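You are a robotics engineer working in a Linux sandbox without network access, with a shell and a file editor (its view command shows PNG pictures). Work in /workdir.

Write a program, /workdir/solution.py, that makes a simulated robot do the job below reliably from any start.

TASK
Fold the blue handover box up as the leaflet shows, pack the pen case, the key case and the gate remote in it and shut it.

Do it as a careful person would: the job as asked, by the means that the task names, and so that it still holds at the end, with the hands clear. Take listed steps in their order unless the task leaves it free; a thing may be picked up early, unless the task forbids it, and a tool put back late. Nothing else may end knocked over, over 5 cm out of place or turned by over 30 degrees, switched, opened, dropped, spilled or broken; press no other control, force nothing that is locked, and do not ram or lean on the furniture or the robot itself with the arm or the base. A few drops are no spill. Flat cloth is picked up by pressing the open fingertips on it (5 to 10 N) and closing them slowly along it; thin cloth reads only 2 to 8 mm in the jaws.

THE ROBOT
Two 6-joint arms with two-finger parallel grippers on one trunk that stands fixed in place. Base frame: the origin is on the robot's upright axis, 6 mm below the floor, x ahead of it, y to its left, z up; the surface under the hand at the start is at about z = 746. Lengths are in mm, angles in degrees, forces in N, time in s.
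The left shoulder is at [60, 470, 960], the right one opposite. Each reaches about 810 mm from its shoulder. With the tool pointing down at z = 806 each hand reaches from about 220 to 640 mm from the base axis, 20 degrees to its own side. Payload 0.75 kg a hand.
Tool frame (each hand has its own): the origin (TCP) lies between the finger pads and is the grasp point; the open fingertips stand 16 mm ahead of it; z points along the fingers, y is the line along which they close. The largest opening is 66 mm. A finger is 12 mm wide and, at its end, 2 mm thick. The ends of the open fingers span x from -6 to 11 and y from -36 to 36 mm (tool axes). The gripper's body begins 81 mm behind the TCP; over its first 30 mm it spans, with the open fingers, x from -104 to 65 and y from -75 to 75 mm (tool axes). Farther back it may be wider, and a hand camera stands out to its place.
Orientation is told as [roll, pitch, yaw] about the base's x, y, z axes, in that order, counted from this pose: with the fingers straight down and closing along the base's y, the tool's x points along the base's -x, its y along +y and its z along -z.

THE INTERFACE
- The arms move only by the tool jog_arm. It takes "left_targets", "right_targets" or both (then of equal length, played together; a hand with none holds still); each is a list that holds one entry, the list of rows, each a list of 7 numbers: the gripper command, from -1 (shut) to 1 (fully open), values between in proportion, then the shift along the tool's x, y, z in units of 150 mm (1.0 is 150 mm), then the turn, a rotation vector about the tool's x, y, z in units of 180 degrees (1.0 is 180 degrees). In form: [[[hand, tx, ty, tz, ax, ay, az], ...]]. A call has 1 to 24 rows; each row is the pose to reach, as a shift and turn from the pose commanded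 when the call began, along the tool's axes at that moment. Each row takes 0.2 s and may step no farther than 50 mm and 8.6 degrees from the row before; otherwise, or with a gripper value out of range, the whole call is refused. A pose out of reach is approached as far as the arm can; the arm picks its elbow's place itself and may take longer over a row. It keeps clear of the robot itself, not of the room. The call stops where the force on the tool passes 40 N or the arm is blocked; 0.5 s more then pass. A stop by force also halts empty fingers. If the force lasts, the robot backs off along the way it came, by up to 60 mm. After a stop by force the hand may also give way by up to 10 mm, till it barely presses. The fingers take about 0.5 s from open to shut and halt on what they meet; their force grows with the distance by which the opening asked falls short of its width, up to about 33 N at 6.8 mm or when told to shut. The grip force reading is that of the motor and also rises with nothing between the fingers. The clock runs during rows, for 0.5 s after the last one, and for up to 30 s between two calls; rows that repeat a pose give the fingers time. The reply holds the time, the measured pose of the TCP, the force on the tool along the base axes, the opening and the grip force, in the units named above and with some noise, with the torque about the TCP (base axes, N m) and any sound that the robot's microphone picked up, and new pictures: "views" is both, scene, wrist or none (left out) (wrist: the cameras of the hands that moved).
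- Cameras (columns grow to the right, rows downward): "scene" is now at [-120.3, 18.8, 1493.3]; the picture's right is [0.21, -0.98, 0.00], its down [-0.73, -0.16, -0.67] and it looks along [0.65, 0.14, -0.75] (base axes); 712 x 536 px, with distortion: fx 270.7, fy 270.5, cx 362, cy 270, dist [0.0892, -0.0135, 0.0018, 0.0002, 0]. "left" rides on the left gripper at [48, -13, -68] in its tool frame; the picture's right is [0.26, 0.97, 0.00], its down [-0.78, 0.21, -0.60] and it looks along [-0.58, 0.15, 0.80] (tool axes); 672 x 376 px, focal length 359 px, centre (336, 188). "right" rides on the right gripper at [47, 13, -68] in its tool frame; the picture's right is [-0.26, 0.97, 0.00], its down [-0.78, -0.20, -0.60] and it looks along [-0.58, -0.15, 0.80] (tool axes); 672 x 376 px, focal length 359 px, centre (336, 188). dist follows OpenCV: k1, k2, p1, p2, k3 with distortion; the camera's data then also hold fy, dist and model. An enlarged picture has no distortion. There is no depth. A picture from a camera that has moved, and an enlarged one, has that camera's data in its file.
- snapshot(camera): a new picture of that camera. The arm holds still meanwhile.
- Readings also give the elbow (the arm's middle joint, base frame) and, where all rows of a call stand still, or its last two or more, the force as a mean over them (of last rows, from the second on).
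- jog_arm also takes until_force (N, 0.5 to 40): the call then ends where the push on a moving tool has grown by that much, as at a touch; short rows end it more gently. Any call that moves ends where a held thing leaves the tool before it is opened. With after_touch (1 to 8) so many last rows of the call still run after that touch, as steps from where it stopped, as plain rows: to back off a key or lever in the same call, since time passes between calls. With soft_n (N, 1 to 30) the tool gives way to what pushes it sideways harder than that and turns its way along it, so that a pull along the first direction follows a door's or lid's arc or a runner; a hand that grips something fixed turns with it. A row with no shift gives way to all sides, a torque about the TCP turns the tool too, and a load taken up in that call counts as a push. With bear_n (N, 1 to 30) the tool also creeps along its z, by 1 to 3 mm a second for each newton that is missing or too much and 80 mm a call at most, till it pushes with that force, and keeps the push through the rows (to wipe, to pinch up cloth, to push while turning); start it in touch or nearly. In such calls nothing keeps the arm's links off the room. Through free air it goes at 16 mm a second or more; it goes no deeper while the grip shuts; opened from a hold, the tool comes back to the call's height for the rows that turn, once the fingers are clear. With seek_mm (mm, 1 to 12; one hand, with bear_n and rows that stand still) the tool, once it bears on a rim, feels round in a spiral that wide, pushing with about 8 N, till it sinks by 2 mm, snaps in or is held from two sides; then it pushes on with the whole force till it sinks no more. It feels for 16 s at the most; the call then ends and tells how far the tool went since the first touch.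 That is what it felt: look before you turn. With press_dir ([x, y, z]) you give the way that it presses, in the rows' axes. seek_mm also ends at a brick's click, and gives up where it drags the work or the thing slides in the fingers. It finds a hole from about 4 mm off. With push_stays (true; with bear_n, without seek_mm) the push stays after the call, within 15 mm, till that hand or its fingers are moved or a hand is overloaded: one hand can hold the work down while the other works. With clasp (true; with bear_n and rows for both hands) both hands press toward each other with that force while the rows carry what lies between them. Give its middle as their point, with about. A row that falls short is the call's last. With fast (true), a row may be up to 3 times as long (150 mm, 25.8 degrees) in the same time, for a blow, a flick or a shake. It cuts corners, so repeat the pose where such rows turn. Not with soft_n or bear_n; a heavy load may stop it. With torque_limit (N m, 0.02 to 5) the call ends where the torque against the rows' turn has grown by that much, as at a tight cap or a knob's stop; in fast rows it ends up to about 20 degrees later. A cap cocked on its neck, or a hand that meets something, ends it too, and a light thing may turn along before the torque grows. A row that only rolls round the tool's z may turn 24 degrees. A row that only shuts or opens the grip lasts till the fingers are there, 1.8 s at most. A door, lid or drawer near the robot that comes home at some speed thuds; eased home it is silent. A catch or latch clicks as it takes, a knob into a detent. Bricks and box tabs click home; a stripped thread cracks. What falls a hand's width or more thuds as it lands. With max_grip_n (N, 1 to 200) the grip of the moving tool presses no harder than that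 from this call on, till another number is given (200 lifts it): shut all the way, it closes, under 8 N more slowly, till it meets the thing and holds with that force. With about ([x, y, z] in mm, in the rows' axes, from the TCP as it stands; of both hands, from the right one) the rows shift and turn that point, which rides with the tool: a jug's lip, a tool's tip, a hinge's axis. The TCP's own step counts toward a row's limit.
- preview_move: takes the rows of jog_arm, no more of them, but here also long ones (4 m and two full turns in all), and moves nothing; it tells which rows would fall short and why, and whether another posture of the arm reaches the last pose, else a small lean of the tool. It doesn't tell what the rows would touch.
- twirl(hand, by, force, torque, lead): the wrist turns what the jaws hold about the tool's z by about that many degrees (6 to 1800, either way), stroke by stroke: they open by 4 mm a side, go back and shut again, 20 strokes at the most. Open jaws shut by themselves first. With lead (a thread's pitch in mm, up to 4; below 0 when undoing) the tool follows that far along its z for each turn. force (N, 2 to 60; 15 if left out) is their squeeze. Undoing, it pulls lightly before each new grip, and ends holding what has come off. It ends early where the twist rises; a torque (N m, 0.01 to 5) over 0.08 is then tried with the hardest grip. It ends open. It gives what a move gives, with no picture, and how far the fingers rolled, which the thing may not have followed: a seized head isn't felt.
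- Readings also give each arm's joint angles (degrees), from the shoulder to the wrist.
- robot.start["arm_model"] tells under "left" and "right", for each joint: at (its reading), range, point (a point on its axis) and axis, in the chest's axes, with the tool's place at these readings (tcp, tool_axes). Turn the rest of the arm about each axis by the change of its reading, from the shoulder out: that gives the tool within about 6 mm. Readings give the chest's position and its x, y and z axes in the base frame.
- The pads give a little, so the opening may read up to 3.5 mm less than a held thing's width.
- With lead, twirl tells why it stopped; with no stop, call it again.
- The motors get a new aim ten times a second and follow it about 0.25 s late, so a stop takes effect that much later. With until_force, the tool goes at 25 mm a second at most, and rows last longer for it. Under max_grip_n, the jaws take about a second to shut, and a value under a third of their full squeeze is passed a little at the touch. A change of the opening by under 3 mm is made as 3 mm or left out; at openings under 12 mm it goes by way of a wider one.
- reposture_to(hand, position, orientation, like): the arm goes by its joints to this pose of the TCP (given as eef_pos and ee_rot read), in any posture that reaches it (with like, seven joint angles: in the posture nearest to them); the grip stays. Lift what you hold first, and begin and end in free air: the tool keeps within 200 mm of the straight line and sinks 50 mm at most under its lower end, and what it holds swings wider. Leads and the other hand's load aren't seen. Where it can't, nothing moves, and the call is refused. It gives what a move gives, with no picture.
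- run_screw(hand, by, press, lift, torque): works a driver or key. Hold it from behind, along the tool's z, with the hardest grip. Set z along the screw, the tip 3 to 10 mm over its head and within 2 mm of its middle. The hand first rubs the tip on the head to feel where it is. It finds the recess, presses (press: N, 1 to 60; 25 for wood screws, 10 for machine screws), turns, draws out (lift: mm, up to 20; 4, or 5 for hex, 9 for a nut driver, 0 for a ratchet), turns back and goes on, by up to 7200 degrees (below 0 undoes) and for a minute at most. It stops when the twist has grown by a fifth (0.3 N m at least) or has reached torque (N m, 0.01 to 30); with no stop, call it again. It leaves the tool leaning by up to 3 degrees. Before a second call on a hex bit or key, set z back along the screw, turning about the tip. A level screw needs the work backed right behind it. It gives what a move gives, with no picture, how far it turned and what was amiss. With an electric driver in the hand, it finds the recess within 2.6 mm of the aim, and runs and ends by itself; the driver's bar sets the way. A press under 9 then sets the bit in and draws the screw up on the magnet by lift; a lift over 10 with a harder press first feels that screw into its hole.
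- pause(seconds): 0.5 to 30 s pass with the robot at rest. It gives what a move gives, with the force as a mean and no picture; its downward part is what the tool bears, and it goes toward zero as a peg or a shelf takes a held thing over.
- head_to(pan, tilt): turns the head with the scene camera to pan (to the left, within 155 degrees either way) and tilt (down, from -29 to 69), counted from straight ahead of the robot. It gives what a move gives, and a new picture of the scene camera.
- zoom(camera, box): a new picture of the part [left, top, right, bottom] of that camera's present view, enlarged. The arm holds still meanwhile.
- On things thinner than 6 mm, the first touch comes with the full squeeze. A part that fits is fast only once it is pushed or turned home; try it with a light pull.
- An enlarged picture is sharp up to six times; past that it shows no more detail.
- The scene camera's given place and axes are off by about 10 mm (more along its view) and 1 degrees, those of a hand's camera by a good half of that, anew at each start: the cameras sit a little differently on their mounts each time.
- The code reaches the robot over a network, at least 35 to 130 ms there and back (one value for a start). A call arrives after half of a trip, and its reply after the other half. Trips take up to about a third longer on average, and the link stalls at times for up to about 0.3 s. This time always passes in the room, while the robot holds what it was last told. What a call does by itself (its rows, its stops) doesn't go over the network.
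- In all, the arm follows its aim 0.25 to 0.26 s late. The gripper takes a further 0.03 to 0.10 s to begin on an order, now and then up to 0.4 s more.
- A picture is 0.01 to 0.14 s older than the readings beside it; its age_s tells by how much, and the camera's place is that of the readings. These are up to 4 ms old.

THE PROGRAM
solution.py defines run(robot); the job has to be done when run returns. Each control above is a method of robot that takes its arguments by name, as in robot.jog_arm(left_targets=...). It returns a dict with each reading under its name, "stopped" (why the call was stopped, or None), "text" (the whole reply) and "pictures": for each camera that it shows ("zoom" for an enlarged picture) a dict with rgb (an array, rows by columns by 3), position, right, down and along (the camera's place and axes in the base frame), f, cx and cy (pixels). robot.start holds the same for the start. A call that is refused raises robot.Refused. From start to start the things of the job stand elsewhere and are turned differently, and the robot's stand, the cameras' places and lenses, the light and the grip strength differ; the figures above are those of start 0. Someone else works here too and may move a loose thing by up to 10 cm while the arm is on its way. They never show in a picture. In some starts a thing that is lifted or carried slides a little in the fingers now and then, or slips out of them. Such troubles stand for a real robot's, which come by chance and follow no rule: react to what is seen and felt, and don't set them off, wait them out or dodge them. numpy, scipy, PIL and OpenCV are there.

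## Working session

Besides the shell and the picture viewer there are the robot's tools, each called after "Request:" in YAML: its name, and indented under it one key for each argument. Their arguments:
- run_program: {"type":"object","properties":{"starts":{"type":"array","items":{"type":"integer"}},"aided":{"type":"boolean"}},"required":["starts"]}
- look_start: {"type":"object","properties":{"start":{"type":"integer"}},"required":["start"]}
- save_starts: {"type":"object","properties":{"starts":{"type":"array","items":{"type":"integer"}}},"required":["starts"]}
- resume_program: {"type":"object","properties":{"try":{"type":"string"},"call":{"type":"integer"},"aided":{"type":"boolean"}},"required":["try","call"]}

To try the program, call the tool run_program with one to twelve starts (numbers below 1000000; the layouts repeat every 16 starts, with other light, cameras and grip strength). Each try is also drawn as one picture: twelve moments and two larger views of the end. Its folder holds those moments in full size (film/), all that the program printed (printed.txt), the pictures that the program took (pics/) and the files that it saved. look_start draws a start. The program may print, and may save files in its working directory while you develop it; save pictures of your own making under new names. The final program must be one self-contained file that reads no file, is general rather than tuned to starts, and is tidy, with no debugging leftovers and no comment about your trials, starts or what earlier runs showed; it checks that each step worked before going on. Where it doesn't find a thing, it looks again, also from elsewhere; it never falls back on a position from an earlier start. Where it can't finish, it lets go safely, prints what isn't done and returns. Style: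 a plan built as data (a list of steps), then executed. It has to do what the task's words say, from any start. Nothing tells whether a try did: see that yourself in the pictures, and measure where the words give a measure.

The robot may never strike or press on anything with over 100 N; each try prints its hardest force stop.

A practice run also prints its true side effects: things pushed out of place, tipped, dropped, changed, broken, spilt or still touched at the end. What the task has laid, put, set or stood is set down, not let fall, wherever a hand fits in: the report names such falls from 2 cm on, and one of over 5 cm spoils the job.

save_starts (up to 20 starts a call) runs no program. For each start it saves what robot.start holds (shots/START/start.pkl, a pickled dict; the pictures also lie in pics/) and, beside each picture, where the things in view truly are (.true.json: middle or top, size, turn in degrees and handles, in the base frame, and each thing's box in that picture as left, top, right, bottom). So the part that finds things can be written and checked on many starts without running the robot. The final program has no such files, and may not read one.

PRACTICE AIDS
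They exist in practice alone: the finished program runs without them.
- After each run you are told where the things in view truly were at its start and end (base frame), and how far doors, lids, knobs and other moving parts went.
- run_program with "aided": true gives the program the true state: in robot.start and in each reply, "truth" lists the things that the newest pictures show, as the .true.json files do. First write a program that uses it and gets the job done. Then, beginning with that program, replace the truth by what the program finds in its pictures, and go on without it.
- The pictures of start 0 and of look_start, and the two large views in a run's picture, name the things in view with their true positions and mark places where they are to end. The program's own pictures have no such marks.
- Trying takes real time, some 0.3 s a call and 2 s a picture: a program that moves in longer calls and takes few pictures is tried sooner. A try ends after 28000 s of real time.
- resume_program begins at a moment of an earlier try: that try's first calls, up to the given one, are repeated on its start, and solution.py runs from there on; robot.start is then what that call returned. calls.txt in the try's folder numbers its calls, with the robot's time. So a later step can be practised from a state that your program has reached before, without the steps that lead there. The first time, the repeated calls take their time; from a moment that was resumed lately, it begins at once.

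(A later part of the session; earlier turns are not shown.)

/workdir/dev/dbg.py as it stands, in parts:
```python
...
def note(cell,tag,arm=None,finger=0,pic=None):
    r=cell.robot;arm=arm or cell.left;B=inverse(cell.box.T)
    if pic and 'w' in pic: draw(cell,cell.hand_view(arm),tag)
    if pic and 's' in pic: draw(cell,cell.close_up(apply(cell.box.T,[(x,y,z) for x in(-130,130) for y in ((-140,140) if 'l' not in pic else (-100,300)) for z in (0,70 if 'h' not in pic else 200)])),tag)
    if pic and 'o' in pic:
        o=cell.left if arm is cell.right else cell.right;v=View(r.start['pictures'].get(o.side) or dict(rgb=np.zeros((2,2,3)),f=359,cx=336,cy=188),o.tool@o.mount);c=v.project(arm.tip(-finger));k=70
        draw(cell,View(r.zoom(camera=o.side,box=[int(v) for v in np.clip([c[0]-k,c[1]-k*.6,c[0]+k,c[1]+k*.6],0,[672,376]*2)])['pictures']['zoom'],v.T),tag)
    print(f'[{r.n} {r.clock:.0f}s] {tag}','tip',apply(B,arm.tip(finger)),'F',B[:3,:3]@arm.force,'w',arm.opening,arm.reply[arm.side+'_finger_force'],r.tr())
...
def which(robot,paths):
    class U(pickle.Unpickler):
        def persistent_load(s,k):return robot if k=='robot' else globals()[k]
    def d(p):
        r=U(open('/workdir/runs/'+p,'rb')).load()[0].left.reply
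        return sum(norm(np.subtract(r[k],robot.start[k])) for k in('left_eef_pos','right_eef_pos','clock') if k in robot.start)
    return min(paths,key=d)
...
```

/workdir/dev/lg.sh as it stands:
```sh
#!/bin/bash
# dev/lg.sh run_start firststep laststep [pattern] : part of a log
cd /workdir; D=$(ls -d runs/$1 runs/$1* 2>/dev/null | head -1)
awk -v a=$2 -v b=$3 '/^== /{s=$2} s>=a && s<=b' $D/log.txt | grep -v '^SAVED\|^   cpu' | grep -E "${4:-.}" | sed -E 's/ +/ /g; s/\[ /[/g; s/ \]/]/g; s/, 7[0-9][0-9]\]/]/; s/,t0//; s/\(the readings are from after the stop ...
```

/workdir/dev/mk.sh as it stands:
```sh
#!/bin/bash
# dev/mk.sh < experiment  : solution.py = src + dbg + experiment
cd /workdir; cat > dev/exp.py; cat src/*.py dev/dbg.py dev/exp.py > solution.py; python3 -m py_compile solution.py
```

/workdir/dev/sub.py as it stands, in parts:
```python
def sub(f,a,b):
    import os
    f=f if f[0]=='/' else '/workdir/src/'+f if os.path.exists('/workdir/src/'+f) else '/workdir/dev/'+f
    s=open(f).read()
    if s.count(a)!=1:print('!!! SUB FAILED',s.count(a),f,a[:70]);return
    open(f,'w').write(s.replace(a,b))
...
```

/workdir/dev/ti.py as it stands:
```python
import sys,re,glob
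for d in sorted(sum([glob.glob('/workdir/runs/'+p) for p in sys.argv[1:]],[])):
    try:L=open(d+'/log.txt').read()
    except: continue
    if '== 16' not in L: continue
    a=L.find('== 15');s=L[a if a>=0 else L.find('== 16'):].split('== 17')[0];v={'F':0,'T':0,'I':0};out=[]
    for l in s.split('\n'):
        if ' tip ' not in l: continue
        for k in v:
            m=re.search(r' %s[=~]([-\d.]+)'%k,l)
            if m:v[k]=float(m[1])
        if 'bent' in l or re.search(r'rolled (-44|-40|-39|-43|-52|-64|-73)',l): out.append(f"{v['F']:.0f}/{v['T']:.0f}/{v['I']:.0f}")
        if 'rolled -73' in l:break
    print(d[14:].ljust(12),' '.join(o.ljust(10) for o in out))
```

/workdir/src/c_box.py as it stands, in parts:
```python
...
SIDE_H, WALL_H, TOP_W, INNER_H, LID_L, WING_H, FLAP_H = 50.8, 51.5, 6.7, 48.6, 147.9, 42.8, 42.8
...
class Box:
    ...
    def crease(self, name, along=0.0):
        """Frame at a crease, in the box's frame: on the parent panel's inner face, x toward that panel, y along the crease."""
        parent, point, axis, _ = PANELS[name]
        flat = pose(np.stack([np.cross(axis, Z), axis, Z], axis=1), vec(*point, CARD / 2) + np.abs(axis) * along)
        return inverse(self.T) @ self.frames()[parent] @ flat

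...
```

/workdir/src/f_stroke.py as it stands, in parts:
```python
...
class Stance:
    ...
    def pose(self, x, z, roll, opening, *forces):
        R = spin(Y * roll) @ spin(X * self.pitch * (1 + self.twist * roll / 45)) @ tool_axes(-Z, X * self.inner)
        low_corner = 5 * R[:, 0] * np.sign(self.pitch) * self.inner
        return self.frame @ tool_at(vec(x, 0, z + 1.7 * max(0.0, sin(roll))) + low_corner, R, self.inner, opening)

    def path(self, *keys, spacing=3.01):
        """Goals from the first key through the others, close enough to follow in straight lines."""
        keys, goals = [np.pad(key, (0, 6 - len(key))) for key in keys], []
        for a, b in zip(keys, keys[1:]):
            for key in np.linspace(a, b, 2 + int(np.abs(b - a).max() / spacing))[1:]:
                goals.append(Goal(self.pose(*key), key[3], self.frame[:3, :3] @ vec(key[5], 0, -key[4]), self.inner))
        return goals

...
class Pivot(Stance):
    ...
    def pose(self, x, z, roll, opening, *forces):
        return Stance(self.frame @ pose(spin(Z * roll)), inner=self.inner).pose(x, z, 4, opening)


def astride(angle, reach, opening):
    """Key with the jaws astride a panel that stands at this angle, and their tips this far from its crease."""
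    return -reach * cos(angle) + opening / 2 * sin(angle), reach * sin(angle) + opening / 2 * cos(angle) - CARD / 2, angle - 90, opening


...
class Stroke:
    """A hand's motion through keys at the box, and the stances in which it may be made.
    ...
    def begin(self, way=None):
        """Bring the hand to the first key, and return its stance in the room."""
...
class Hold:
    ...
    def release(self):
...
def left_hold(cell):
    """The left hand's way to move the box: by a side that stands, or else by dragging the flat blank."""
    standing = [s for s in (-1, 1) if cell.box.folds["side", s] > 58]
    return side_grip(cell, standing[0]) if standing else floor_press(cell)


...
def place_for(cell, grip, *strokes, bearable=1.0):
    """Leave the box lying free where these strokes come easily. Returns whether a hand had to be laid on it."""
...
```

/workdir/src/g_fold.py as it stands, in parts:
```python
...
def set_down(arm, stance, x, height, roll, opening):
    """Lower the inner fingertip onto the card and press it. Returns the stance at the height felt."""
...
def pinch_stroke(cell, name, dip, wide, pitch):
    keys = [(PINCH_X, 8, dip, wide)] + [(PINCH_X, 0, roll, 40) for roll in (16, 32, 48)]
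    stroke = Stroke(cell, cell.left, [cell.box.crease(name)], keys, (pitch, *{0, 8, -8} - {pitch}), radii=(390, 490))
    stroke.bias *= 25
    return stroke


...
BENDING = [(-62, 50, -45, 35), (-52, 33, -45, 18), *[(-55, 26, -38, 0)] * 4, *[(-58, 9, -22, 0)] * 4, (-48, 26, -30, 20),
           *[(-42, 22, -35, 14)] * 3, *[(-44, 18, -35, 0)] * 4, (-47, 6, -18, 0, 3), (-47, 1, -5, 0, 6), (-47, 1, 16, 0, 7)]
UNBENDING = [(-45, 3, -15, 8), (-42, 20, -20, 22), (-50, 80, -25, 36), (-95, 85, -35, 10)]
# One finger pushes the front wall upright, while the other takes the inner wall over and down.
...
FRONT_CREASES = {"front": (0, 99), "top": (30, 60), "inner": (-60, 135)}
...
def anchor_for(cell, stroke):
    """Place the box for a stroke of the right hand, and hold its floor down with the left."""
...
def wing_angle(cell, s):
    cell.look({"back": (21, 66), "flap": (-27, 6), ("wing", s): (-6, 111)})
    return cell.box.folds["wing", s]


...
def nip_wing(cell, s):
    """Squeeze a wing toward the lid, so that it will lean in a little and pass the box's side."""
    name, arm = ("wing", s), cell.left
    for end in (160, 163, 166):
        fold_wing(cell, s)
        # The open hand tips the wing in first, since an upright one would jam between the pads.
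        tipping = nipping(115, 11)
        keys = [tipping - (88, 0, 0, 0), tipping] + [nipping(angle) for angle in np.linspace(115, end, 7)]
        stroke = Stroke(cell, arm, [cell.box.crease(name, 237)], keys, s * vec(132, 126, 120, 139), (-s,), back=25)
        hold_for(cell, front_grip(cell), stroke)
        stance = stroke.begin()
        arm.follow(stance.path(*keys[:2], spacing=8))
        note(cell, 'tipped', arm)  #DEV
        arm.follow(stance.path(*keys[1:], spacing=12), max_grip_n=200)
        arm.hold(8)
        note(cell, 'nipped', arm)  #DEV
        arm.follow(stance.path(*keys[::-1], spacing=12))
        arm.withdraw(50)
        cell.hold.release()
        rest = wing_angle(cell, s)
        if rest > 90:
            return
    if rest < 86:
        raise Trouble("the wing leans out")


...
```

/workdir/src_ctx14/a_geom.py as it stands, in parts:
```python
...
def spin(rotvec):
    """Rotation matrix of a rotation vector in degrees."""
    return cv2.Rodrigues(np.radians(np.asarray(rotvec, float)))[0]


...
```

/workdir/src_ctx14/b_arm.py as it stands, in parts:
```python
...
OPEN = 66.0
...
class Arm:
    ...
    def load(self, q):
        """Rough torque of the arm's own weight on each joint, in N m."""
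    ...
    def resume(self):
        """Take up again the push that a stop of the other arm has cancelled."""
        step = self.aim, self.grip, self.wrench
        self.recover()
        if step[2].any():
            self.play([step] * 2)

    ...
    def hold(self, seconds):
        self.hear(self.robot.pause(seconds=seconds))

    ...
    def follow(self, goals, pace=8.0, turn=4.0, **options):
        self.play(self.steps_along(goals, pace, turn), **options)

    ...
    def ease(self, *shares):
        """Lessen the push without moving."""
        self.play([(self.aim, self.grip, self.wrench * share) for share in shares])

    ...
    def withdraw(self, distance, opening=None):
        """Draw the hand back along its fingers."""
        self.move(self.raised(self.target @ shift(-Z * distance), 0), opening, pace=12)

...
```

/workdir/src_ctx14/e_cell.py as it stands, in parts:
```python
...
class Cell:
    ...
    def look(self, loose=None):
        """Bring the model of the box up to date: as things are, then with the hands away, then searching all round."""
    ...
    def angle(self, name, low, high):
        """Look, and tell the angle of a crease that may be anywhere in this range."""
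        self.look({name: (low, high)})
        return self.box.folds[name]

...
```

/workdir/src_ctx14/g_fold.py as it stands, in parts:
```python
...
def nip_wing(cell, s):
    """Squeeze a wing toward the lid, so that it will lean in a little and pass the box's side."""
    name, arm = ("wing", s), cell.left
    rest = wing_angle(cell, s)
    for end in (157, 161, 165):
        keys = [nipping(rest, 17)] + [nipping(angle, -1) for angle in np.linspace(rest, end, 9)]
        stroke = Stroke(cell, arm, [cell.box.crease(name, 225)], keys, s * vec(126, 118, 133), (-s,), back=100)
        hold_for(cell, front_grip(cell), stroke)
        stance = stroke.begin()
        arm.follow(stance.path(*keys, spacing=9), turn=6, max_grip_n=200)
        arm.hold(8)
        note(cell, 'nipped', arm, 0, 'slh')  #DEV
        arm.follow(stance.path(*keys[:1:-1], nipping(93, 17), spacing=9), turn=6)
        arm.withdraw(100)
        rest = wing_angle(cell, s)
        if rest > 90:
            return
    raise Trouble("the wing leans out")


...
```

```bash
cd /workdir && grep SAVED runs/098_start21/log.txt | tail -3; grep SAVED runs/098_start38/log.txt | sed -n 15,17p; bash dev/ed.sh <<'E'
sub('g_fold.py','''        arm.withdraw(50)
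        rest = wing_angle(cell, s)''','''        arm.withdraw(50)
        cell.hold.release()
        rest = wing_angle(cell, s)''')
sub('g_fold.py',"note(cell, 'tipped', arm, 0, 'slh')","note(cell, 'tipped', arm)")
sub('g_fold.py',"note(cell, 'nipped', arm, 0, 'slh')","note(cell, 'nipped', arm)")
E
grep -n "cell.hold.release()" src/g_fold.py
bash dev/mk.sh <<'E'
@experiment
def run(robot):
    cell=load(robot,which(robot,['098_start21/state_14.pkl','098_start38/state_14.pkl']));arm=cell.right
    cell.look(FRONT_CREASES)
    entry = (*astride(cell.box.folds["front"], 118, 45)[:2], -45, 45)
    frames = [cell.box.crease("front", along) for along in (-10, -40, -60)]
    stroke = Stroke(cell, arm, frames, [entry] + BENDING, (-25, -15, -33), twists=(0, 0.6))
    anchor_for(cell, stroke)
    stance = stroke.begin()
    keys=stroke.keys+[(-47,1,16,0,7,4),(-47,1,16,0,7,8),(-47,1,16,0,7,12),(-47,1,24,0,7,12),(-47,1,16,0,7,0)]
    arm.follow(stance.path(*keys[:-8], spacing=2.5), max_grip_n=200)
    note(cell,'pre',arm,stance.inner)
    for a,b in zip(keys[-9:],keys[-8:]):
        arm.follow(stance.path(a,b, spacing=2.5), max_grip_n=200)
        if len(b)>5 and b[2]>20: arm.hold(9)
        note(cell,str(b),arm,stance.inner)
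    arm.follow(stance.path(BENDING[-1], *UNBENDING, spacing=4))
    cell.look(FRONT_CREASES)
E
```

```text
SAVED 13 at call 375
SAVED 14 at call 397
SAVED 15 at call 423
SAVED 14 at call 440
SAVED 15 at call 466
SAVED 16 at call 782
235:        cell.hold.release()
342:    cell.hold.release()
417:        cell.hold.release()
```

Request:
resume_program:
  try: "098_start21"
  call: 397
  aided: true

```text
start 21: the program ran to its end; ended at 1020 s after 32 calls; force stops 0; side effects: keybox is still touched; picture: runs/100_start21/film.png
truly, at the start (base frame, mm): blue handover box middle [445.0, 213.0, 737.0], turned 8.0 degrees; pen case middle [456.0, -146.0, 751.0], turned -84.0 degrees; blue handover box inside top [445.0, 215.0, 739.0], turned 8.0 degrees; key case middle [327.0, -130.0, 751.0], turned -81.0 degrees; gate remote middle [394.0, -170.0, 750.0], turned -93.0 degrees; blue handover box left side middle [327.0, 197.0, 737.0], turned to 0.0 degrees (shut 90.0, open 0.0); blue handover box left front ear middle [342.0, 93.0, 737.0], turned to -0.0 degrees (shut 90.0, open 0.0); blue handover box left back ear middle [313.0, 300.0, 737.0], turned to 0.0 degrees (shut 90.0, open 0.0); blue handover box front wall middle [460.0, 110.0, 737.0], turned to -0.0 degrees (shut 90.0, open 0.0); blue handover box back wall middle [431.0, 317.0, 737.0], turned to -0.0 degrees (shut 90.0, open 0.0); blue handover box wall top middle [464.0, 81.0, 737.0], turned to -0.0 degrees (shut 90.0, open 0.0); blue handover box inner wall middle [468.0, 53.0, 737.0], turned to -0.0 degrees (shut 90.0, open 0.0); blue handover box right side middle [564.0, 230.0, 737.0], turned to 0.0 degrees (shut 90.0, open 0.0); blue handover box left lid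 wing middle [308.0, 404.0, 737.0], turned to 0.0 degrees (shut 90.0, open 0.0); blue handover box right front ear middle [578.0, 126.0, 737.0], turned to -0.0 degrees (shut 90.0, open 0.0); blue handover box lid middle [417.0, 416.0, 737.0], turned to 0.0 degrees (shut 90.0, open 0.0)
truly, at the end (base frame, mm): blue handover box middle [400.0, 109.0, 737.0], turned 24.0 degrees; pen case middle [456.0, -146.0, 751.0], turned -84.0 degrees; blue handover box inside top [400.0, 110.0, 739.0], turned 24.0 degrees; key case middle [327.0, -130.0, 751.0], turned -81.0 degrees; blue handover box back wall middle [358.0, 205.0, 737.0], turned to 0.0 degrees (shut 90.0, open 0.0); blue handover box right back ear middle [431.0, 206.0, 764.0], turned to 87.5 degrees (shut 90.0, open 0.0); blue handover box left back ear middle [307.0, 153.0, 765.0], turned to 85.0 degrees (shut 90.0, open 0.0); blue handover box inner wall middle [455.0, -15.0, 776.0], turned to 18.3 degrees (shut 90.0, open 0.0); blue handover box right side middle [488.0, 147.0, 763.0], turned to 86.8 degrees (shut 90.0, open 0.0); blue handover box left side middle [313.0, 70.0, 763.0], turned to 86.2 degrees (shut 90.0, open 0.0); blue handover box wall top middle [453.0, -11.0, 748.0], turned to 56.4 degrees (shut 90.0, open 0.0); blue handover box front wall middle [442.0, 13.0, 741.0], turned to 9.0 degrees (shut 90.0, open 0.0); blue handover box right front ear middle [493.0, 63.0, 764.0], turned to 84.2 degrees (shut 90.0, open 0.0); blue handover box left front ear middle [371.0, 9.0, 765.0], turned to 81.2 degrees (shut 90.0, open 0.0); handover goods tray middle [392.0, -151.0, 741.0], turned -86.0 degrees; blue handover box lid middle [318.0, 296.0, 737.0], turned to -0.0 degrees (shut 90.0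, open 0.0)
truly, parts that move: blue handover box left side turns from 90 (shut) to 0 (open) degrees: 0 at the start, 0 to 144.4 on the way, 86.2 at the end; blue handover box left front ear turns from 90 (shut) to 0 (open) degrees: -0 at the start, -18.4 to 137.6 on the way, 81.2 at the end; blue handover box left back ear turns from 90 (shut) to 0 (open) degrees: 0 at the start, -18.7 to 143.4 on the way, 85 at the end; blue handover box front wall turns from 90 (shut) to 0 (open) degrees: -0 at the start, -0 to 61.6 on the way, 9 at the end; blue handover box back wall turns from 90 (shut) to 0 (open) degrees: -0 at the start, -0.3 to 0.2 on the way, 0 at the end; blue handover box wall top turns from 90 (shut) to 0 (open) degrees: -0 at the start, -0 to 97.7 on the way, 56.4 at the end; blue handover box inner wall turns from 90 (shut) to 0 (open) degrees: -0 at the start, -0 to 28 on the way, 18.3 at the end; blue handover box right side turns from 90 (shut) to 0 (open) degrees: 0 at the start, 0 to 145.2 on the way, 86.8 at the end
```

```bash
cd /workdir && cut -c1-190 runs/100_start21/log.txt | tail -16
```

```text
[398 0s] look  309/358 [393. 213.] 15 LF=82.6(88.8) F=30.9(33.1) T=-0.1(1.3) I=7.8(1.4)
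  plan 1.5 [393. 108.] 25 [0.0, 0.4, 0.0]
[405 952s] look  445/467 [393. 106.] 24 L=85.0(86.4) I=8.0(1.4)
  stroke left -15 -1 0 0.4
[411 962s] look  526/583 [399. 108.] 24 R=90.3(88.7) I=8.2(1.3)
  stroke right -25 1 0 0.0
[416 984s] pre tip [  -5.  -125.    23.1] F [-6.7 -4.1  4.7] w 3.9 18.7 box[401, 107, 737],24,t0 L=86.3 R=87.5 LF=81.2 RF=84.2 LB=85.0 RB=88.6 F=24.2 T=8.7 I=22.8
[417 986s] (-47, 6, -18, 0, 3) tip [  -4.5 -128.    10.5] F [-9.1 -5.   5.3] w 4.3 20.2 box[401, 107, 737],24,t0 F=9.2 T=34.0 I=27.7
[418 988s] (-47, 1, -5, 0, 6) tip [  -4.5 -128.2    4.2] F [-4.8 -3.2  6.3] w 4.3 20.1 box[401, 107, 737],24,t0 F=1.7 T=54.6
[419 991s] (-47, 1, 16, 0, 7) tip [  -4.2 -127.1    5.2] F [-1.8 -3.5  7.3] w 4.1 19.8 box[401, 107, 737],24,t0 T=74.3
[420 992s] (-47, 1, 16, 0, 7, 4) tip [  -4.1 -126.7    4.7] F [-0.6 -9.3  8.2] w 4.1 19.7 box[401, 107, 737],24,t0 T=75.6
[421 993s] (-47, 1, 16, 0, 7, 8) tip [  -4.4 -126.1    3.5] F [ -3.2 -15.4   9.6] w 3.6 18.6 box[401, 107, 737],24,t0 F=-0.0 T=82.4 I=25.7
[422 995s] (-47, 1, 16, 0, 7, 12) tip [  -4.  -125.1    3.7] F [  3.3 -14.3  12.7] w 3.1 17.2 box[401, 108, 737],24,t0 T=89.3 I=19.6
[424 1006s] (-47, 1, 24, 0, 7, 12) tip [  -5.1 -123.4    4. ] F [ -2.5 -18.6   9.5] w 2.8 17.0 box[400, 109, 737],24,t0 LF=83.8 RB=87.6 T=97.7 I=17.3
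[425 1008s] (-47, 1, 16, 0, 7, 0) tip [  -5.9 -124.6    3.7] F [3.  0.  2.1] w 2.7 16.8 box[400, 109, 737],24,t0 LF=81.2 T=93.3 I=14.5
[428 1017s] look  499/572 [399. 110.] 23 F=5.3(9.0) T=38.5(56.4) I=41.7(18.3)
```

```bash
cd /workdir && bash dev/ed.sh <<'E'
sub('g_fold.py','''(-47, 1, -5, 0, 6), (-47, 1, 16, 0, 7)]''','''(-47, 1, -5, 0, 6), (-47, 1, 16, 0, 7, 3),
           (-47, 1, 22, 0, 8, 11)]''')
sub('g_fold.py','UNBENDING = [(-45, 3, -15, 8),','UNBENDING = [(-47, 1, 16, 0, 7), (-45, 3, -15, 8),')
E
bash dev/mk.sh <<'E'
@experiment
def run(robot): resume(robot,('098_start21',14,16),('098_start38',14,16))
E
grep -n "elbow_share" src/*.py
```

```text
src/f_stroke.py:73:        self.elbow_share = 0.3 if max(norm(key[4:]) for key in keys) > 8 else 0.7
src/f_stroke.py:80:        margin = np.minimum(margin, self.elbow_share * (q[..., 2].min(2) - JOINT_LOW[2]))
```

Request:
resume_program:
  try: "098_start21"
  call: 397
  aided: true

```text
start 21: the program ran to its end; ended at 1130 s after 77 calls; force stops 0; side effects: none; picture: runs/101_start21/film.png
truly, at the start (base frame, mm): blue handover box middle [445.0, 213.0, 737.0], turned 8.0 degrees; pen case middle [456.0, -146.0, 751.0], turned -84.0 degrees; blue handover box inside top [445.0, 215.0, 739.0], turned 8.0 degrees; key case middle [327.0, -130.0, 751.0], turned -81.0 degrees; gate remote middle [394.0, -170.0, 750.0], turned -93.0 degrees; blue handover box left side middle [327.0, 197.0, 737.0], turned to 0.0 degrees (shut 90.0, open 0.0); blue handover box left front ear middle [342.0, 93.0, 737.0], turned to -0.0 degrees (shut 90.0, open 0.0); blue handover box left back ear middle [313.0, 300.0, 737.0], turned to 0.0 degrees (shut 90.0, open 0.0); blue handover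 box front wall middle [460.0, 110.0, 737.0], turned to -0.0 degrees (shut 90.0, open 0.0); blue handover box back wall middle [431.0, 317.0, 737.0], turned to -0.0 degrees (shut 90.0, open 0.0); blue handover box wall top middle [464.0, 81.0, 737.0], turned to -0.0 degrees (shut 90.0, open 0.0); blue handover box inner wall middle [468.0, 53.0, 737.0], turned to -0.0 degrees (shut 90.0, open 0.0); blue handover box right side middle [564.0, 230.0, 737.0], turned to 0.0 degrees (shut 90.0, open 0.0); blue handover box left lid wing middle [308.0, 404.0, 737.0], turned to 0.0 degrees (shut 90.0, open 0.0); blue handover box right front ear middle [578.0, 126.0, 737.0], turned to -0.0 degrees (shut 90.0, open 0.0); blue handover box lid middle [417.0, 416.0, 737.0], turned to 0.0 degrees (shut 90.0, open 0.0)
truly, at the end (base frame, mm): blue handover box middle [379.0, 104.0, 737.0], turned 15.0 degrees; blue handover box inside top [378.0, 106.0, 739.0], turned 15.0 degrees; blue handover box lid flap middle [300.0, 393.0, 737.0], turned to 0.0 degrees (shut 90.0, open 0.0); blue handover box lid middle [325.0, 301.0, 737.0], turned to -0.0 degrees (shut 90.0, open 0.0); blue handover box right lid wing middle [430.0, 333.0, 737.0], turned to 0.5 degrees (shut 90.0, open 0.0); blue handover box left lid wing middle [219.0, 276.0, 737.0], turned to 0.0 degrees (shut 90.0, open 0.0)
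truly, parts that move: blue handover box left side turns from 90 (shut) to 0 (open) degrees: 0 at the start, 0 to 92 on the way, 89.5 at the end; blue handover box left front ear turns from 90 (shut) to 0 (open) degrees: -0 at the start, -0 to 89.8 on the way, 89.6 at the end; blue handover box left back ear turns from 90 (shut) to 0 (open) degrees: 0 at the start, 0 to 85 on the way, 85 at the end; blue handover box front wall turns from 90 (shut) to 0 (open) degrees: -0 at the start, -0 to 89.8 on the way, 89.4 at the end; blue handover box back wall turns from 90 (shut) to 0 (open) degrees: -0 at the start, -0 to -0 on the way, 0 at the end; blue handover box wall top turns from 90 (shut) to 0 (open) degrees: -0 at the start, -0 to 96.2 on the way, 88.4 at the end; blue handover box inner wall turns from 90 (shut) to 0 (open) degrees: -0 at the start, -0 to 107.4 on the way, 90.8 at the end; blue handover box right side turns from 90 (shut) to 0 (open) degrees: 0 at the start, 0 to 90 on the way, 89.5 at the end
```

```bash
cd /workdir && python3 dev/ti.py '101*'; bash dev/lg.sh 101_start21 15 16 'plan|stroke|bent|rocked|clamp|top|look|TXT' | cut -c1-170
```

```text
101_start21  0/89/24    83/54/20   82/70/40   83/79/44   86/83/52   88/95/54   88/96/64   88/96/64  
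== 15 crease the front wall's top
[398] look 310/358 [393. 213.] 15 LF=82.7(88.8) F=30.9(33.1) T=-0.0(1.3) I=7.7(1.4)
 plan 1.7 [378. 108.] 15 [0.0, 0.0, 0.6]
[405] look 441/475 [378. 107.] 15 L=84.8(86.4) I=8.3(1.4)
 stroke left 0 -1 0 0.0
[413] look 510/567 [379. 107.] 15 I=8.5(1.4)
 stroke right -25 1 0.6 0.6
[422] bent tip [-3.2 -125.5 6.7] F [4. -11.1 10.1] w 2.9 15.5 L=86.2 R=85.3 LF=82.8 RF=84.1 LB=85.0 RB=87.4 T=88.8 I=24.0
[426] look 484/558 [378. 107.] 15 F=5.9(9.0) T=31.7(51.1) I=43.5(18.8)
[427] look 499/559 [378. 107.] 15 F=5.2(9.0) T=42.8(51.1) I=32.2(18.8)
 stroke right -25 1 1 0.0
[444] clamp tip [-21.4 -68.3 18.8] F [-3.7 -2.8 4.1] w 20.9 20.7 T=95.3 I=64.8
[446] rocked 8 tip [-21.7 -69.3 18.5] F [-2.5 -4.4 7.8] w 19.0 17.7 T=88.0 I=75.3
[447] rocked 14 tip [-22.4 -69.3 17.5] F [0.9 -1.5 10.3] w 18.8 16.5 T=86.4 I=77.6
[448] rocked 20 tip [-23.7 -69.3 15.7] F [1.2 -1.7 16.] w 18.8 17.4 T=85.1 I=79.6
[449] rocked 10 tip [-23.3 -71.5 15.2] F [-2.5 -3.9 7.] w 13.9 16.5 T=73.1 I=98.9
[450] rocked 10 tip [-23.4 -73.2 13.1] F [-2. -3.5 6.9] w 10.6 21.5 F=89.7 T=69.7 I=107.4
[451] rocked 10 tip [-23.3 -74.1 10.3] F [-1.6 -4.7 5.1] w 8.5 21.2 T=74.6 I=105.6
[452] rocked 20 tip [-26.4 -74.1 5.2] F [0.7 -2.6 12.5] w 8.5 21.9 T=79.4 I=101.0
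 TXT 454 heard: click, click
[463] top tip [-15.9 -72.3 54.5] F [5.8 1.7 20.9] w 0.0 14.6 T=88.3 I=90.9
[473] look 0/0 [377. 105.] 15 L=90.0 LF=90.0 RF=90.0 F=90.0 T=90.0 I=90.0
```

```bash
cd /workdir && cat dev/pinch.py | head -30; python3 dev/pinch.py '098*' | cut -c1-260 | head -70
```

```text
import re,sys,glob
for pat in sys.argv[1:]:
  for d in sorted(glob.glob(f'/workdir/runs/{pat}/log.txt')):
    t=open(d).read();out=[]
    for m in re.finditer(r'^== (\d+)|pinched (\S+) tip \[([^\]]*)\] F \[([^\]]*)\] w (\S+) (\S+)|held (\S+) tip \[([^\]]*)\] F \[([^\]]*)\] w (\S+) (\S+)|(passed its limit)|\] (over) ',t,re.M):
        if m[1]:
            if m[1] in'46':out.append('\n   '+'LR'[m[1]=='6']+':')
            if int(m[1])>7:break
        elif m[2]:
            p=list(map(float,m[3].split()));F=list(map(float,m[4].split()))
            out.append(f"({m[2]} x{94-abs(p[0]):.0f} z{p[2]:.1f} w{float(m[5])-94+abs(p[0]):.1f} g{float(m[6]):.0f}")
        elif m[7]:out[-1]+=(' OK)' if float(m[11])>2 else ' --)')
        elif m[12]:out.append('STOP')
        else:out.append('over')
    print(d.split('/')[-2],' '.join(out))
098_start16 
   L: (-2.1 x2 z2.4 w52.3 g16 OK) (0.4 x4 z2.5 w52.4 g15 OK) (0.2 x3 z2.6 w50.4 g16 OK) over 
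   R: (-2.7 x3 z2.7 w50.3 g16 --) (-2.5 x5 z2.9 w50.3 g13 OK) (-2.8 x3 z3.0 w50.1 g10 OK) (0.2 x4 z2.7 w49.7 g15 OK) (0.1 x1 z2.5 w39.5 g5 --) over
098_start17 
   L: (-2.6 x6 z1.1 w50.8 g15 STOP --) STOP (-2.5 x5 z1.2 w50.8 g17 OK) (0.2 x7 z1.2 w50.1 g17 OK) (0.5 x5 z1.2 w44.4 g16 OK) over 
   R: (-2.5 x5 z1.2 w51.0 g16 --) (-2.6 x6 z2.2 w50.5 g13 OK) (0.2 x6 z1.2 w49.5 g16 --) (0.2 x6 z1.2 w50.3 g19 OK) (0.1 x5 z1.4 w50.2 g20 OK) (0.3 x6 z1.1 w44.4 g19 OK) over
098_start18 
   L: (-2.4 x4 z2.8 w52.0 g17 OK) (-2.4 x5 z2.4 w51.5 g17 OK) (-0.0 x4 z2.7 w50.8 g16 OK) (0.1 x2 z2.6 w37.6 g7 --) over 
   R: (-2.3 x1 z2.0 w51.0 g17 --) (-2.7 x3 z2.6 w51.3 g13 --) (-2.4 x3 z3.1 w51.5 g13 --) (-2.6 x4 z2.2 w50.7 g13 --) (-2.5 x3 z2.6 w52.0 g16 --) (-2.4 x2 z2.8 w52.3 g16 OK) (-2.7 x4 z2.9 w52.1 g16 OK) (0.4 x5 z2.1 w50.8 g14 OK) (0.0 x4 z2.3 w44.6 g16 --) over
098_start21 
   L: (-2.6 x4 z2.6 w51.2 g16 OK) (0.1 x5 z2.5 w51.4 g15 OK) (0.3 x-2 z2.5 w52.5 g13 OK) (0.1 x2 z2.4 w39.9 g9 OK) over 
   R: (-2.4 x5 z1.9 w51.0 g15 --) (-2.6 x5 z2.1 w50.6 g13 --) (-2.4 x2 z2.5 w52.7 g13 --) (-2.5 x4 z1.9 w51.0 g13 OK) (-2.5 x5 z1.8 w51.2 g13 OK) (0.5 x5 z2.1 w50.1 g16 OK) (0.0 x6 z2.2 w34.7 g6 --) over
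098_start23 
   L: (-2.4 x5 z2.0 w50.6 g15 OK) (-2.2 x4 z2.1 w50.8 g15 OK) (0.1 x3 z2.0 w50.0 g15 OK) over 
   R: (-2.3 x3 z2.7 w50.6 g16 OK) (-2.7 x3 z2.3 w50.5 g16 OK) (0.5 x4 z2.6 w50.4 g15 OK) STOP
098_start24 
   L: (-2.7 x3 z0.7 w51.5 g16 --) (-2.4 x4 z0.8 w50.3 g13 --) (-2.6 x5 z0.9 w50.7 g13 --) (-2.4 x6 z0.7 w49.9 g12 OK) (-0.0 x6 z1.0 w49.7 g15 STOP (0.1 x6 z1.0 w49.4 g15 OK) (-0.2 x6 z1.0 w36.3 g7 --) over 
   R: (-2.5 x4 z1.6 w51.6 g16 --) (-2.5 x4 z2.2 w51.4 g12 --) (-2.6 x3 z2.2 w51.8 g13 --) (-2.4 x4 z1.7 w51.5 g9 --) (-2.1 x3 z2.4 w52.2 g15 --) (-2.5 x3 z2.3 w52.3 g17 --) (-2.9 x3 z1.6 w51.4 g16 --) (-2.6 x4 z2.4 w52.0 g12 --) (-2.6 x5 z2.2 w51.8 g12 --) (-2
098_start27 
   L: (-2.4 x2 z2.0 w51.1 g16 OK) (-2.2 x3 z2.2 w51.0 g16 OK) (0.3 x3 z2.0 w49.7 g16 OK) over 
   R: (-2.6 x5 z2.1 w50.4 g16 OK) (-2.6 x5 z2.1 w50.5 g15 OK) (0.6 x4 z2.4 w50.8 g15 OK) (0.5 x4 z2.3 w44.9 g15 --) over
098_start30 
   L: (-2.0 x1 z1.3 w53.6 g17 OK) (0.4 x1 z1.5 w53.0 g17 OK) (0.4 x3 z1.4 w45.3 g13 OK) over 
   R: (-3.0 x3 z0.9 w50.4 g17 OK) (-2.3 x3 z0.9 w50.0 g17 OK) (0.2 x5 z1.1 w49.2 g16 OK) (0.5 x3 z1.1 w40.6 g8 --) over
098_start31 
   L: (-2.3 x0 z1.5 w53.3 g16 OK) (-2.3 x2 z0.8 w51.6 g15 OK) (0.5 x7 z1.0 w48.7 g16 OK) (-0.3 x5 z0.9 w36.0 g5 --) over 
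   R: (-2.6 x5 z0.9 w50.3 g16 --) (-2.6 x4 z1.7 w51.1 g12 --) (-2.1 x4 z1.3 w50.1 g12 --) (-2.3 x4 z0.9 w50.8 g12 --) (-2.8 x5 z1.7 w51.1 g15 OK) (-2.7 x4 z1.7 w50.4 g16 OK) (0.2 x5 z1.1 w49.9 g16 OK) (-0.2 x3 z1.1 w36.9 g6 STOP (0.2 x3 z1.3 w36.4 g6 --) over
098_start35 
   L: (-2.4 x5 z1.6 w50.7 g16 --) (-2.3 x4 z2.3 w50.4 g12 --) (-2.8 x5 z2.3 w49.8 g12 --) (-2.4 x5 z1.9 w50.0 g12 --) (-2.3 x4 z2.2 w50.8 g16 --) (-2.4 x4 z2.4 w49.9 g15 --) (-2.5 x3 z1.7 w50.6 g16 --) (-2.2 x4 z2.5 w50.5 g13 --) (-2.7 x5 z2.5 w50.3 g13 --) (-
   R: (-2.6 x4 z3.6 w49.9 g16 STOP (-2.6 x6 z3.3 w50.2 g15 --) (-2.5 x3 z4.0 w50.1 g13 --) (-2.5 x-1 z3.9 w55.1 g8 OK) (-2.3 x4 z3.9 w50.7 g12 OK) (0.2 x5 z3.2 w50.6 g15 OK) (0.0 x1 z3.1 w44.7 g16 --) over
098_start38 
   L: (-2.7 x5 z0.1 w50.9 g16 OK) (-2.4 x3 z0.2 w51.1 g16 OK) (0.3 x3 z0.1 w49.6 g16 OK) (0.2 x-2 z0.1 w43.1 g17 OK) over 
   R: (-2.4 x1 z-0.3 w50.7 g12 OK) (-2.5 x3 z-0.3 w50.8 g16 OK) (0.9 x5 z-0.3 w49.9 g15 OK) (0.6 x3 z-0.0 w43.8 g16 OK) over
098_start42 
   L: (-2.5 x4 z1.4 w50.8 g16 --) (-2.4 x4 z1.9 w50.2 g12 OK) (-2.4 x5 z1.9 w49.9 g12 OK) (0.2 x7 z1.1 w49.3 g16 OK) (0.3 x4 z1.1 w43.1 g15 OK) over 
   R: (-2.4 x4 z0.8 w50.2 g16 OK) (-2.5 x4 z1.0 w50.0 g17 OK) (0.5 x6 z0.9 w49.8 g16 OK) (0.5 x6 z0.8 w44.7 g16 OK) over
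```

```bash
cd /workdir && bash dev/lg.sh 098_start35 5 5 'plan|stroke|pinched|held|While|TXT' | sed -E 's/ dip [-0-9. ]*//g; s/\[[0-9]+\] //' | awk '{printf "%s%s", ($1=="stroke"||$1=="While"||$1=="plan")?"\n":" | ", $0}' | tr -s ' ' | sed -E 's/stroke left//; s/ tip//g' | cut -c1-200 | head -75
```

```text
  0 1 0 0.0 | dip -1.3 -4.8pinched -2.4 [-89. 1.9 1.6] F [3.2 2.8 34.5] w 55.7 15.9 | held 14.0 [-90.1 1.4 2.2] F [-4.6 3.1 24.5] w 45.6 0.1 
 plan 0.3 [409. 129.] 26 [0.0, 0.1]
  0 1 0 0.0
  8 1 0 0.1 | dip -1.4 -4.8pinched -2.3 [-90.2 6.2 2.3] F [2.3 4.2 31.1] w 54.2 12.0 | held 14.2 [-89.8 5.3 2.8] F [-5.7 6. 27.1] w 45.4 0.0 
  -8 1 0 0.0 | dip -1.6 -4.4pinched -2.8 [-89.1 -3.9 2.3] F [1.6 0.5 29.6] w 54.7 12.1 | held 14.0 [-90.2 -4.4 2.7] F [-5.3 0.6 25.8] w 49.0 0.0 
  0 1 0 0.0 | dip -1.5 -4.6pinched -2.4 [-89.3 0.8 1.9] F [0.7 1.9 27.7] w 54.7 11.9 | held 14.1 [-90. 0.1 2.4] F [-5.2 3. 26.4] w 44.9 0.1 
  8 1 0 0.3 | dip -1.1 -4.9pinched -2.3 [-90.3 3.9 2.2] F [2.5 -2.1 29.9] w 54.5 16.5 | held 14.5 [-90.6 3.3 2.8] F [-4.8 1.7 23.4] w 45.6 0.0 
  -8 1 0 0.0 | dip -2.1 -3.8pinched -2.4 [-90.4 -2.1 2.4] F [1.8 5.5 29.2] w 53.5 15.4 | held 14.0 [-91.3 -2.7 2.8] F [-6.6 3.7 26.3] w 46.6 0.1 
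  0 1 0 0.0 | dip -1.6 -4.5pinched -2.5 [-90.8 -1.4 1.7] F [2.3 1.3 27.7] w 53.8 16.1 | held 14.0 [-92.3 -2. 2.4] F [-6. 0.2 24.4] w 46.6 0.1 
  8 1 0 0.5 | dip -1.6 -4.5pinched -2.2 [-90. 3.3 2.5] F [3.7 -1.7 28.5] w 54.5 12.7 | held 14.1 [-90.5 2.9 2.6] F [-4.8 -0.7 22.2] w 45.6 0.1 
  -8 1 0 0.0 | dip -1.8 -4.0pinched -2.7 [-89.3 -3.9 2.5] F [2.4 -0.3 25.6] w 55.0 12.6 | held 13.9 [-90.4 -4.1 2.8] F [-5.5 0.8 24.] w 49.0 0.0 
  0 1 0 0.0 | dip -1.5 -4.4pinched -2.5 [-87.5 1.1 1.8] F [2.2 3.1 30.1] w 56.2 13.1 | held 13.9 [-88.6 0.1 2.4] F [-3.8 3.4 24.7] w 46.1 0.1 
  8 1 0 0.7 | dip -1.4 -4.7pinched -2.5 [-89.4 5.5 2.4] F [2.4 3.9 30.5] w 55.2 17.0 | held 14.1 [-89.5 4.5 2.9] F [-5.7 4.8 25.3] w 48.2 0.0 
  -8 1 0 0.0 | dip -1.7 -3.9pinched -2.4 [-89. -4.6 2.5] F [2.6 -1.9 24.3] w 55.4 15.0 | held 13.9 [-90.5 -4.6 2.8] F [-4.7 -1. 23.6] w 46.6 0.1 
  0 1 0 0.0 | dip -1.7 -4.4pinched -2.5 [-89.4 0.8 1.8] F [1.8 4. 28.7] w 54.7 15.8 | held 13.9 [-90.5 0.3 2.4] F [-6.1 2.7 25.2] w 47.5 0.0 
  8 1 0 1.0 | dip -1.4 -4.7pinched -2.5 [-89.2 3.8 2.4] F [2.3 -1.7 34.1] w 55.4 12.2 | held 13.9 [-89.5 3.4 2.8] F [-5.4 2.2 24.3] w 45.6 0.1 
While trying to raise the first side: the side does not stay up
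  0 1 0 0.0 | dip -1.4 -4.8pinched -2.6 [-88.6 -1.1 1.9] F [2.9 -2.2 26.9] w 55.7 14.8 | held 14.1 [-89.9 -1.4 2.4] F [-5. 0. 21.5] w 45.4 0.0 
  8 1 0 1.1 | dip -1.1 -4.9pinched -2.3 [-89.3 3.9 2.2] F [3.2 -0.9 31.3] w 55.7 12.2 | held 14.4 [-89.3 3.1 3.1] F [-5.1 3.4 24.7] w 45.6 0.0 
  -8 1 0 0.0 | dip -1.8 -4.1pinched -2.5 [-87.5 -4.2 2.3] F [2.1 4. 28.3] w 56.4 13.0 | held 14.3 [-89.2 -4.8 2.6] F [-5.2 1.4 24.3] w 46.3 0.1 
  0 1 0 0.0 | dip -1.5 -4.6pinched -2.6 [-90. 0.4 1.7] F [2.7 5.5 29.8] w 54.2 12.6 | held 14.1 [-90.6 -0.2 2.5] F [-6.9 5.6 28.2] w 48.0 0.1 
 plan 0.2 [417. 148.] 26 [0.0, 0.0]
  0 1 0 0.0
  8 1 0 0.0 | dip -1.1 -4.9pinched -2.3 [-90.9 5. 2.4] F [2.8 2.7 28.5] w 54.2 15.9 | held 14.5 [-91.1 4.5 2.7] F [-6.1 3.6 24.4] w 47.8 0.2 
  -8 1 0 0.0 | dip -2.2 -3.7pinched -2.3 [-89.1 -3.7 2.2] F [1.4 -0.6 24.1] w 55.4 16.0 | held 14.1 [-90.2 -4. 2.7] F [-5.2 0.1 23.6] w 46.6 0.1 
  0 1 0 0.0 | dip -1.6 -4.5pinched -2.4 [-91.4 0.1 1.8] F [1.7 0.8 26.9] w 53.0 16.8 | held 14.3 [-93.8 -0.4 2.3] F [-6.3 1.7 23.6] w 45.4 0.1 
  8 1 0 0.1 | dip -1.4 -4.7pinched -2.4 [-90.5 5.3 2.3] F [3. 2.7 27.8] w 54.2 12.5 | held 14.6 [-90.4 4.5 3.] F [-5.1 3.3 23.8] w 48.5 0.1 
  -8 1 0 0.0 | dip -1.9 -3.9pinched -2.6 [-88.4 -2.5 2.3] F [2.1 -0.2 25.4] w 55.2 11.8 | held 13.9 [-89.6 -3. 2.8] F [-4.9 0.4 23.] w 45.6 0.0 
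  0 1 0 0.0 | dip -1.6 -4.5pinched -2.6 [-89.6 -0.8 2.] F [2.5 1.3 27.7] w 54.5 11.9 | held 14.1 [-90.8 -1.3 2.5] F [-4.8 1.2 25.1] w 46.3 0.1 
  8 1 0 0.2 | dip -1.5 -4.7pinched -2.0 [-88.6 6.4 2.5] F [2. 1.9 29.2] w 55.9 15.3 | held 14.5 [-88.8 5.7 3.] F [-5.3 5.2 26.3] w 45.6 0.1 
  -8 1 0 0.0 | dip -1.9 -4.0pinched -2.4 [-88. -2.6 2.5] F [0.9 2.2 32.2] w 56.2 16.1 | held 14.3 [-89.6 -2.9 2.8] F [-4.4 1.4 26.7] w 46.3 0.1 
  0 1 0 0.0 | dip -1.7 -4.2pinched -2.1 [-89.4 0.2 2.] F [2. 3.3 29.7] w 54.7 16.0 | held 14.2 [-90.6 -0.4 2.4] F [-5.4 1.9 26.5] w 47.8 0.0 
  8 1 0 0.5 | dip -1.6 -4.5pinched -2.2 [-90.1 3.9 2.5] F [3.4 3.4 29.6] w 54.2 12.1 | held 14.3 [-89.9 3.5 3.] F [-6.4 4.9 25.4] w 48.0 0.1 
While trying to raise the first side: the side does not stay up
  0 1 0 0.0 | dip -1.6 -4.5pinched -2.2 [-90.7 0.2 2.1] F [2.2 2.7 27.3] w 53.8 16.3 | held 14.1 [-91.7 -0.3 2.6] F [-6. 2.7 25.3] w 47.3 0.1 
  8 1 0 0.7 | dip -1.3 -4.9pinched -2.4 [-89.5 4.6 2.1] F [3.8 2.9 32.1] w 54.7 12.7 | held 14.2 [-89.8 4. 3.2] F [-5.7 4.2 26.3] w 48.7 0.1 
  -8 1 0 0.0 | dip -1.9 -4.1pinched -2.8 [-88.9 -3.5 2.5] F [2.2 3.3 26.9] w 55.7 12.7 | held 14.0 [-90.1 -4. 3.] F [-5.5 0.1 23.8] w 45.6 0.0 
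  0 1 0 0.0 | dip -1.6 -4.5pinched -2.6 [-88.9 -0.3 1.9] F [2.9 3. 29.6] w 55.2 11.4 | held 14.1 [-90. -0.8 2.2] F [-5.4 1. 24.4] w 45.6 0.1 
  8 1 0 1.1 | dip -1.3 -4.8pinched -2.1 [-90.6 3.9 2.6] F [2.6 1.7 27.1] w 54.5 16.5 | held 14.3 [-90.6 3.1 3.] F [-5.8 3.6 25.2] w 47.8 0.1 
  -8 1 0 0.0 | dip -1.9 -3.9pinched -2.5 [-89.1 -3.1 2.4] F [1.2 2.5 25.9] w 55.2 15.0 | held 14.1 [-90.3 -3.8 2.7] F [-5.1 0.7 22.8] w 48.5 0.0 
  0 1 0 0.0 | dip -1.5 -4.6pinched -2.5 [-89.5 -0.9 2.] F [1.7 0.5 33.] w 54.5 14.7 | held 14.2 [-90.8 -1.4 2.6] F [-5.1 1.2 23.9] w 47.8 0.1 
 plan 0.2 [426. 161.] 27 [0.0, 0.0]
  0 1 0 0.0
  8 1 0 0.0 | dip -1.3 -4.8pinched -2.4 [-89.7 7. 2.6] F [2.7 8. 31.1] w 55.0 12.5 | held 14.4 [-89.8 6.3 3.] F [-5.2 5.7 26.7] w 44.9 0.1 
  -8 1 0 0.0 | dip -1.9 -4.0pinched -2.6 [-90.4 -2.3 2.5] F [2.3 -1. 27.7] w 54.0 12.5 | held 14.1 [-91.1 -2.9 2.9] F [-5.8 2.5 25.4] w 48.2 0.1 
  0 1 0 0.0 | dip -1.6 -4.5pinched -2.6 [-89.4 0.4 2.] F [2.5 0.3 28.4] w 54.7 11.9 | held 14.5 [-90.3 0.2 2.4] F [-5.3 3.4 25.7] w 46.6 0.1 
  8 1 0 0.2 | dip -1.2 -4.9pinched -2.4 [-89.7 5.8 2.5] F [2.4 1.1 32.6] w 55.4 15.2 | held 14.6 [-89.9 5.2 3.] F [-5.1 3.5 25.1] w 48.7 0.0 
  -8 1 0 0.0 | dip -2.0 -3.8pinched -2.5 [-90.7 -2.9 2.4] F [1.7 1.4 25.2] w 54.0 15.6 | held 14.1 [-92.1 -3.4 3.1] F [-5.2 -0.2 22.8] w 47.0 0.1 
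  0 1 0 0.0 | dip -1.5 -4.5pinched -2.3 [-88.8 -0.1 2.] F [1.7 3.3 28.9] w 55.9 15.4 | held 14.3 [-90. -0.7 2.6] F [-6.7 2.6 25.1] w 44.9 0.1 
  8 1 0 0.3 | dip -1.1 -4.9pinched -2.6 [-89.1 3.2 2.5] F [3.3 0. 27.8] w 55.4 11.6 | held 14.3 [-89.3 2.6 3.2] F [-5.5 2.3 24.7] w 45.6 0.1 
While trying to raise the first side: the side does not stay up
  0 1 0 0.0 | dip -1.5 -4.5pinched -2.6 [-89. 0.2 2.] F [1.8 1.8 26.5] w 55.4 15.9 | held 14.1 [-90.4 -0.2 2.4] F [-4.9 -0.1 23.7] w 45.6 0.0 
  8 1 0 0.4 | dip -1.1 -4.9pinched -2.3 [-90.9 4.1 2.6] F [2.5 2. 29.1] w 54.2 12.8 | held 14.5 [-90.7 3.7 3.2] F [-5.4 3.2 24.7] w 46.1 0.1 
  -8 1 0 0.0 | dip -1.8 -4.1pinched -2.7 [-90.6 -4.3 2.5] F [1.9 0.8 23.5] w 54.2 12.0 | held 14.2 [-91.6 -4.7 3.] F [-5. 0.4 25.1] w 48.5 0.1 
  0 1 0 0.0 | dip -1.6 -4.5pinched -2.6 [-89.4 -0. 2.1] F [1.6 3.1 28.] w 55.2 12.9 | held 14.3 [-90.3 -0.3 2.6] F [-4.1 0.8 24.2] w 45.4 0.1 
  8 1 0 0.6 | dip -1.2 -4.9pinched -2.3 [-90.6 3. 2.7] F [3.2 0.4 27.4] w 54.7 16.6 | held 14.5 [-90.9 2.6 3.2] F [-5. 0.8 24.] w 46.8 0.2 
  -8 1 0 0.0 | dip -2.0 -3.8pinched -2.4 [-89.7 -4. 2.6] F [1.7 0.9 23.4] w 55.2 15.2 | held 14.3 [-90.9 -4.5 3.] F [-4.8 -0.7 24.] w 48.5 0.0 
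  0 1 0 0.0 | dip -1.5 -4.6pinched -2.5 [-90.1 -0.1 1.9] F [2. -2. 33.4] w 54.7 16.4 | held 14.2 [-91.3 -0.7 2.6] F [-6. 1.6 25.3] w 47.5 0.0 
  8 1 0 0.7 | dip -1.3 -4.8pinched -2.3 [-91.7 3.9 2.7] F [3.1 2. 27.7] w 53.0 12.0 | held 14.5 [-91.7 3.3 3.] F [-4.9 1.4 24.1] w 45.4 0.0 
  -8 1 0 0.0 | dip -1.8 -3.9pinched -2.6 [-89.3 -4.2 2.7] F [1.4 3.2 26.3] w 55.4 12.8 | held 14.0 [-90.3 -4.2 3.] F [-4.6 -0.1 23.2] w 45.6 0.0 
  0 1 0 0.0 | dip -1.9 -4.3pinched -2.4 [-89.3 -0.5 2.] F [2.7 2.1 28.] w 55.0 12.8 | held 14.3 [-90.5 -1.1 2.8] F [-4.9 1.4 23.8] w 45.1 0.1 
  8 1 0 0.9 | dip -1.5 -4.6pinched -2.0 [-90.8 4.1 2.7] F [3.4 0.8 26.9] w 54.7 15.8 | held 14.3 [-91. 3.4 3.] F [-6.3 2.4 24.1] w 48.2 0.0 
  -8 1 0 0.0 | dip -1.9 -3.8pinched -2.6 [-91.2 -4.2 2.7] F [-0.4 3.4 26.7] w 53.8 15.9 | held 14.5 [-91.4 -4.7 3.1] F [-6.7 1.1 25.] w 52.6 14.5 L=17.5
  -8 1 0 0.0 | dip -1.8 -4.1pinched -2.8 [-90.3 -3.3 2.5] F [1.6 0.8 26.3] w 54.2 16.2 | held 22.3 [-91.9 -4.4 3.5] F [-7.6 -1.7 24.7] w 51.1 11.0 L=30.6
  0 1 0 0.0 | pinched 0.6 [-89. -0.7 2.] F [2. -1.4 24.8] w 55.0 15.6 | held 43.0 [-89.9 1.6 4.5] F [-6.4 -3.8 23.] w 46.8 11.8 L=54.7
While trying to raise the first side: the side does not stay up
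  0 1 0 0.1 | pinched 0.2 [-91.5 -0. 2.3] F [1.3 3.6 27.] w 39.4 5.3 L=41.9 | held 42.9 [-91.4 -0.6 3.8] F [-8.5 -3.2 26.3] w 35.3 0.0 L=87.9
  0 1 0 0.1
```

```bash
cd /workdir && grep SAVED runs/098_start35/log.txt | sed -n 5p; bash dev/mk.sh <<'E'
@experiment
def run(robot):
    cell=load(robot,'098_start35/state_4.pkl');arm=cell.left;name=cell.sides[0]
    V=[dict(),dict(sq=8),dict(sq=5),dict(sq=24),dict(yaw=10),dict(pitch=20),dict(x=9),dict(x=1),dict(dip=-3.6),dict(dip=-1.5),dict(turn=6),dict(push=0),dict(push=8),dict(press=20,sq=8),dict(yaw=-20,sq=10)]
    for v in V*2:
        p=dict(sq=17,yaw=0,pitch=0,x=5,dip=-2.46,turn=1,push=3.5,press=29);p.update(v)
        rest=cell.angle(name,-3,99)
        if robot.folds[name]>1.5: print('RAISED');break
        span=SIDE_H;dip=p['dip'];x=p['x'];wide=min(OPEN,span+8+x);P=p['press']
        stroke=pinch_stroke(cell,name,dip,wide,0)
        place_for(cell,left_hold(cell),stroke)
        stroke=Stroke(cell,arm,[cell.box.crease(name)@pose(spin(Z*p['yaw']))],[(x,8,dip,wide)],(p['pitch'],))
        stance=set_down(arm,stroke.begin(),*stroke.keys[0])
        lean=dip
        for _ in range(2):
            arm.follow(stance.path(*[(x,0,lean,wide,P)]*3));lean+=np.clip(dip-stance.roll(arm),-1.2,2)
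        closing=stance.path((x,0,lean,wide,P),(x,0,lean,span+x,P))
        for g in closing:g.opening=span-3.5
        arm.follow(closing,max_grip_n=p['sq'])
        def st():return f"{stance.roll(arm):.1f}:L{robot.folds[name]:.1f},w{arm.opening:.1f},g{arm.reply['left_finger_force']:.0f}"
        out=[st()];last=lean
        for roll in ((0,3,6,9,12) if p['turn']==1 else (12,)):
            rolling=stance.path((x,0,last,arm.opening,P,p['push']),(x,0,roll,arm.opening,P,p['push']));last=roll
            for g in rolling:g.opening=arm.grip
            arm.follow(rolling,turn=p['turn']);out.append(st())
            if arm.reply['left_finger_force']<2:break
        print('RES',v,' '.join(out))
        arm.ease(.7,.45)
        arm.follow(stance.path((x,0,roll,arm.opening,8),(x,0,roll/2,wide,2),(x,3,0,wide),(x,8,0,wide)))
E
```

```text
SAVED 4 at call 49
```

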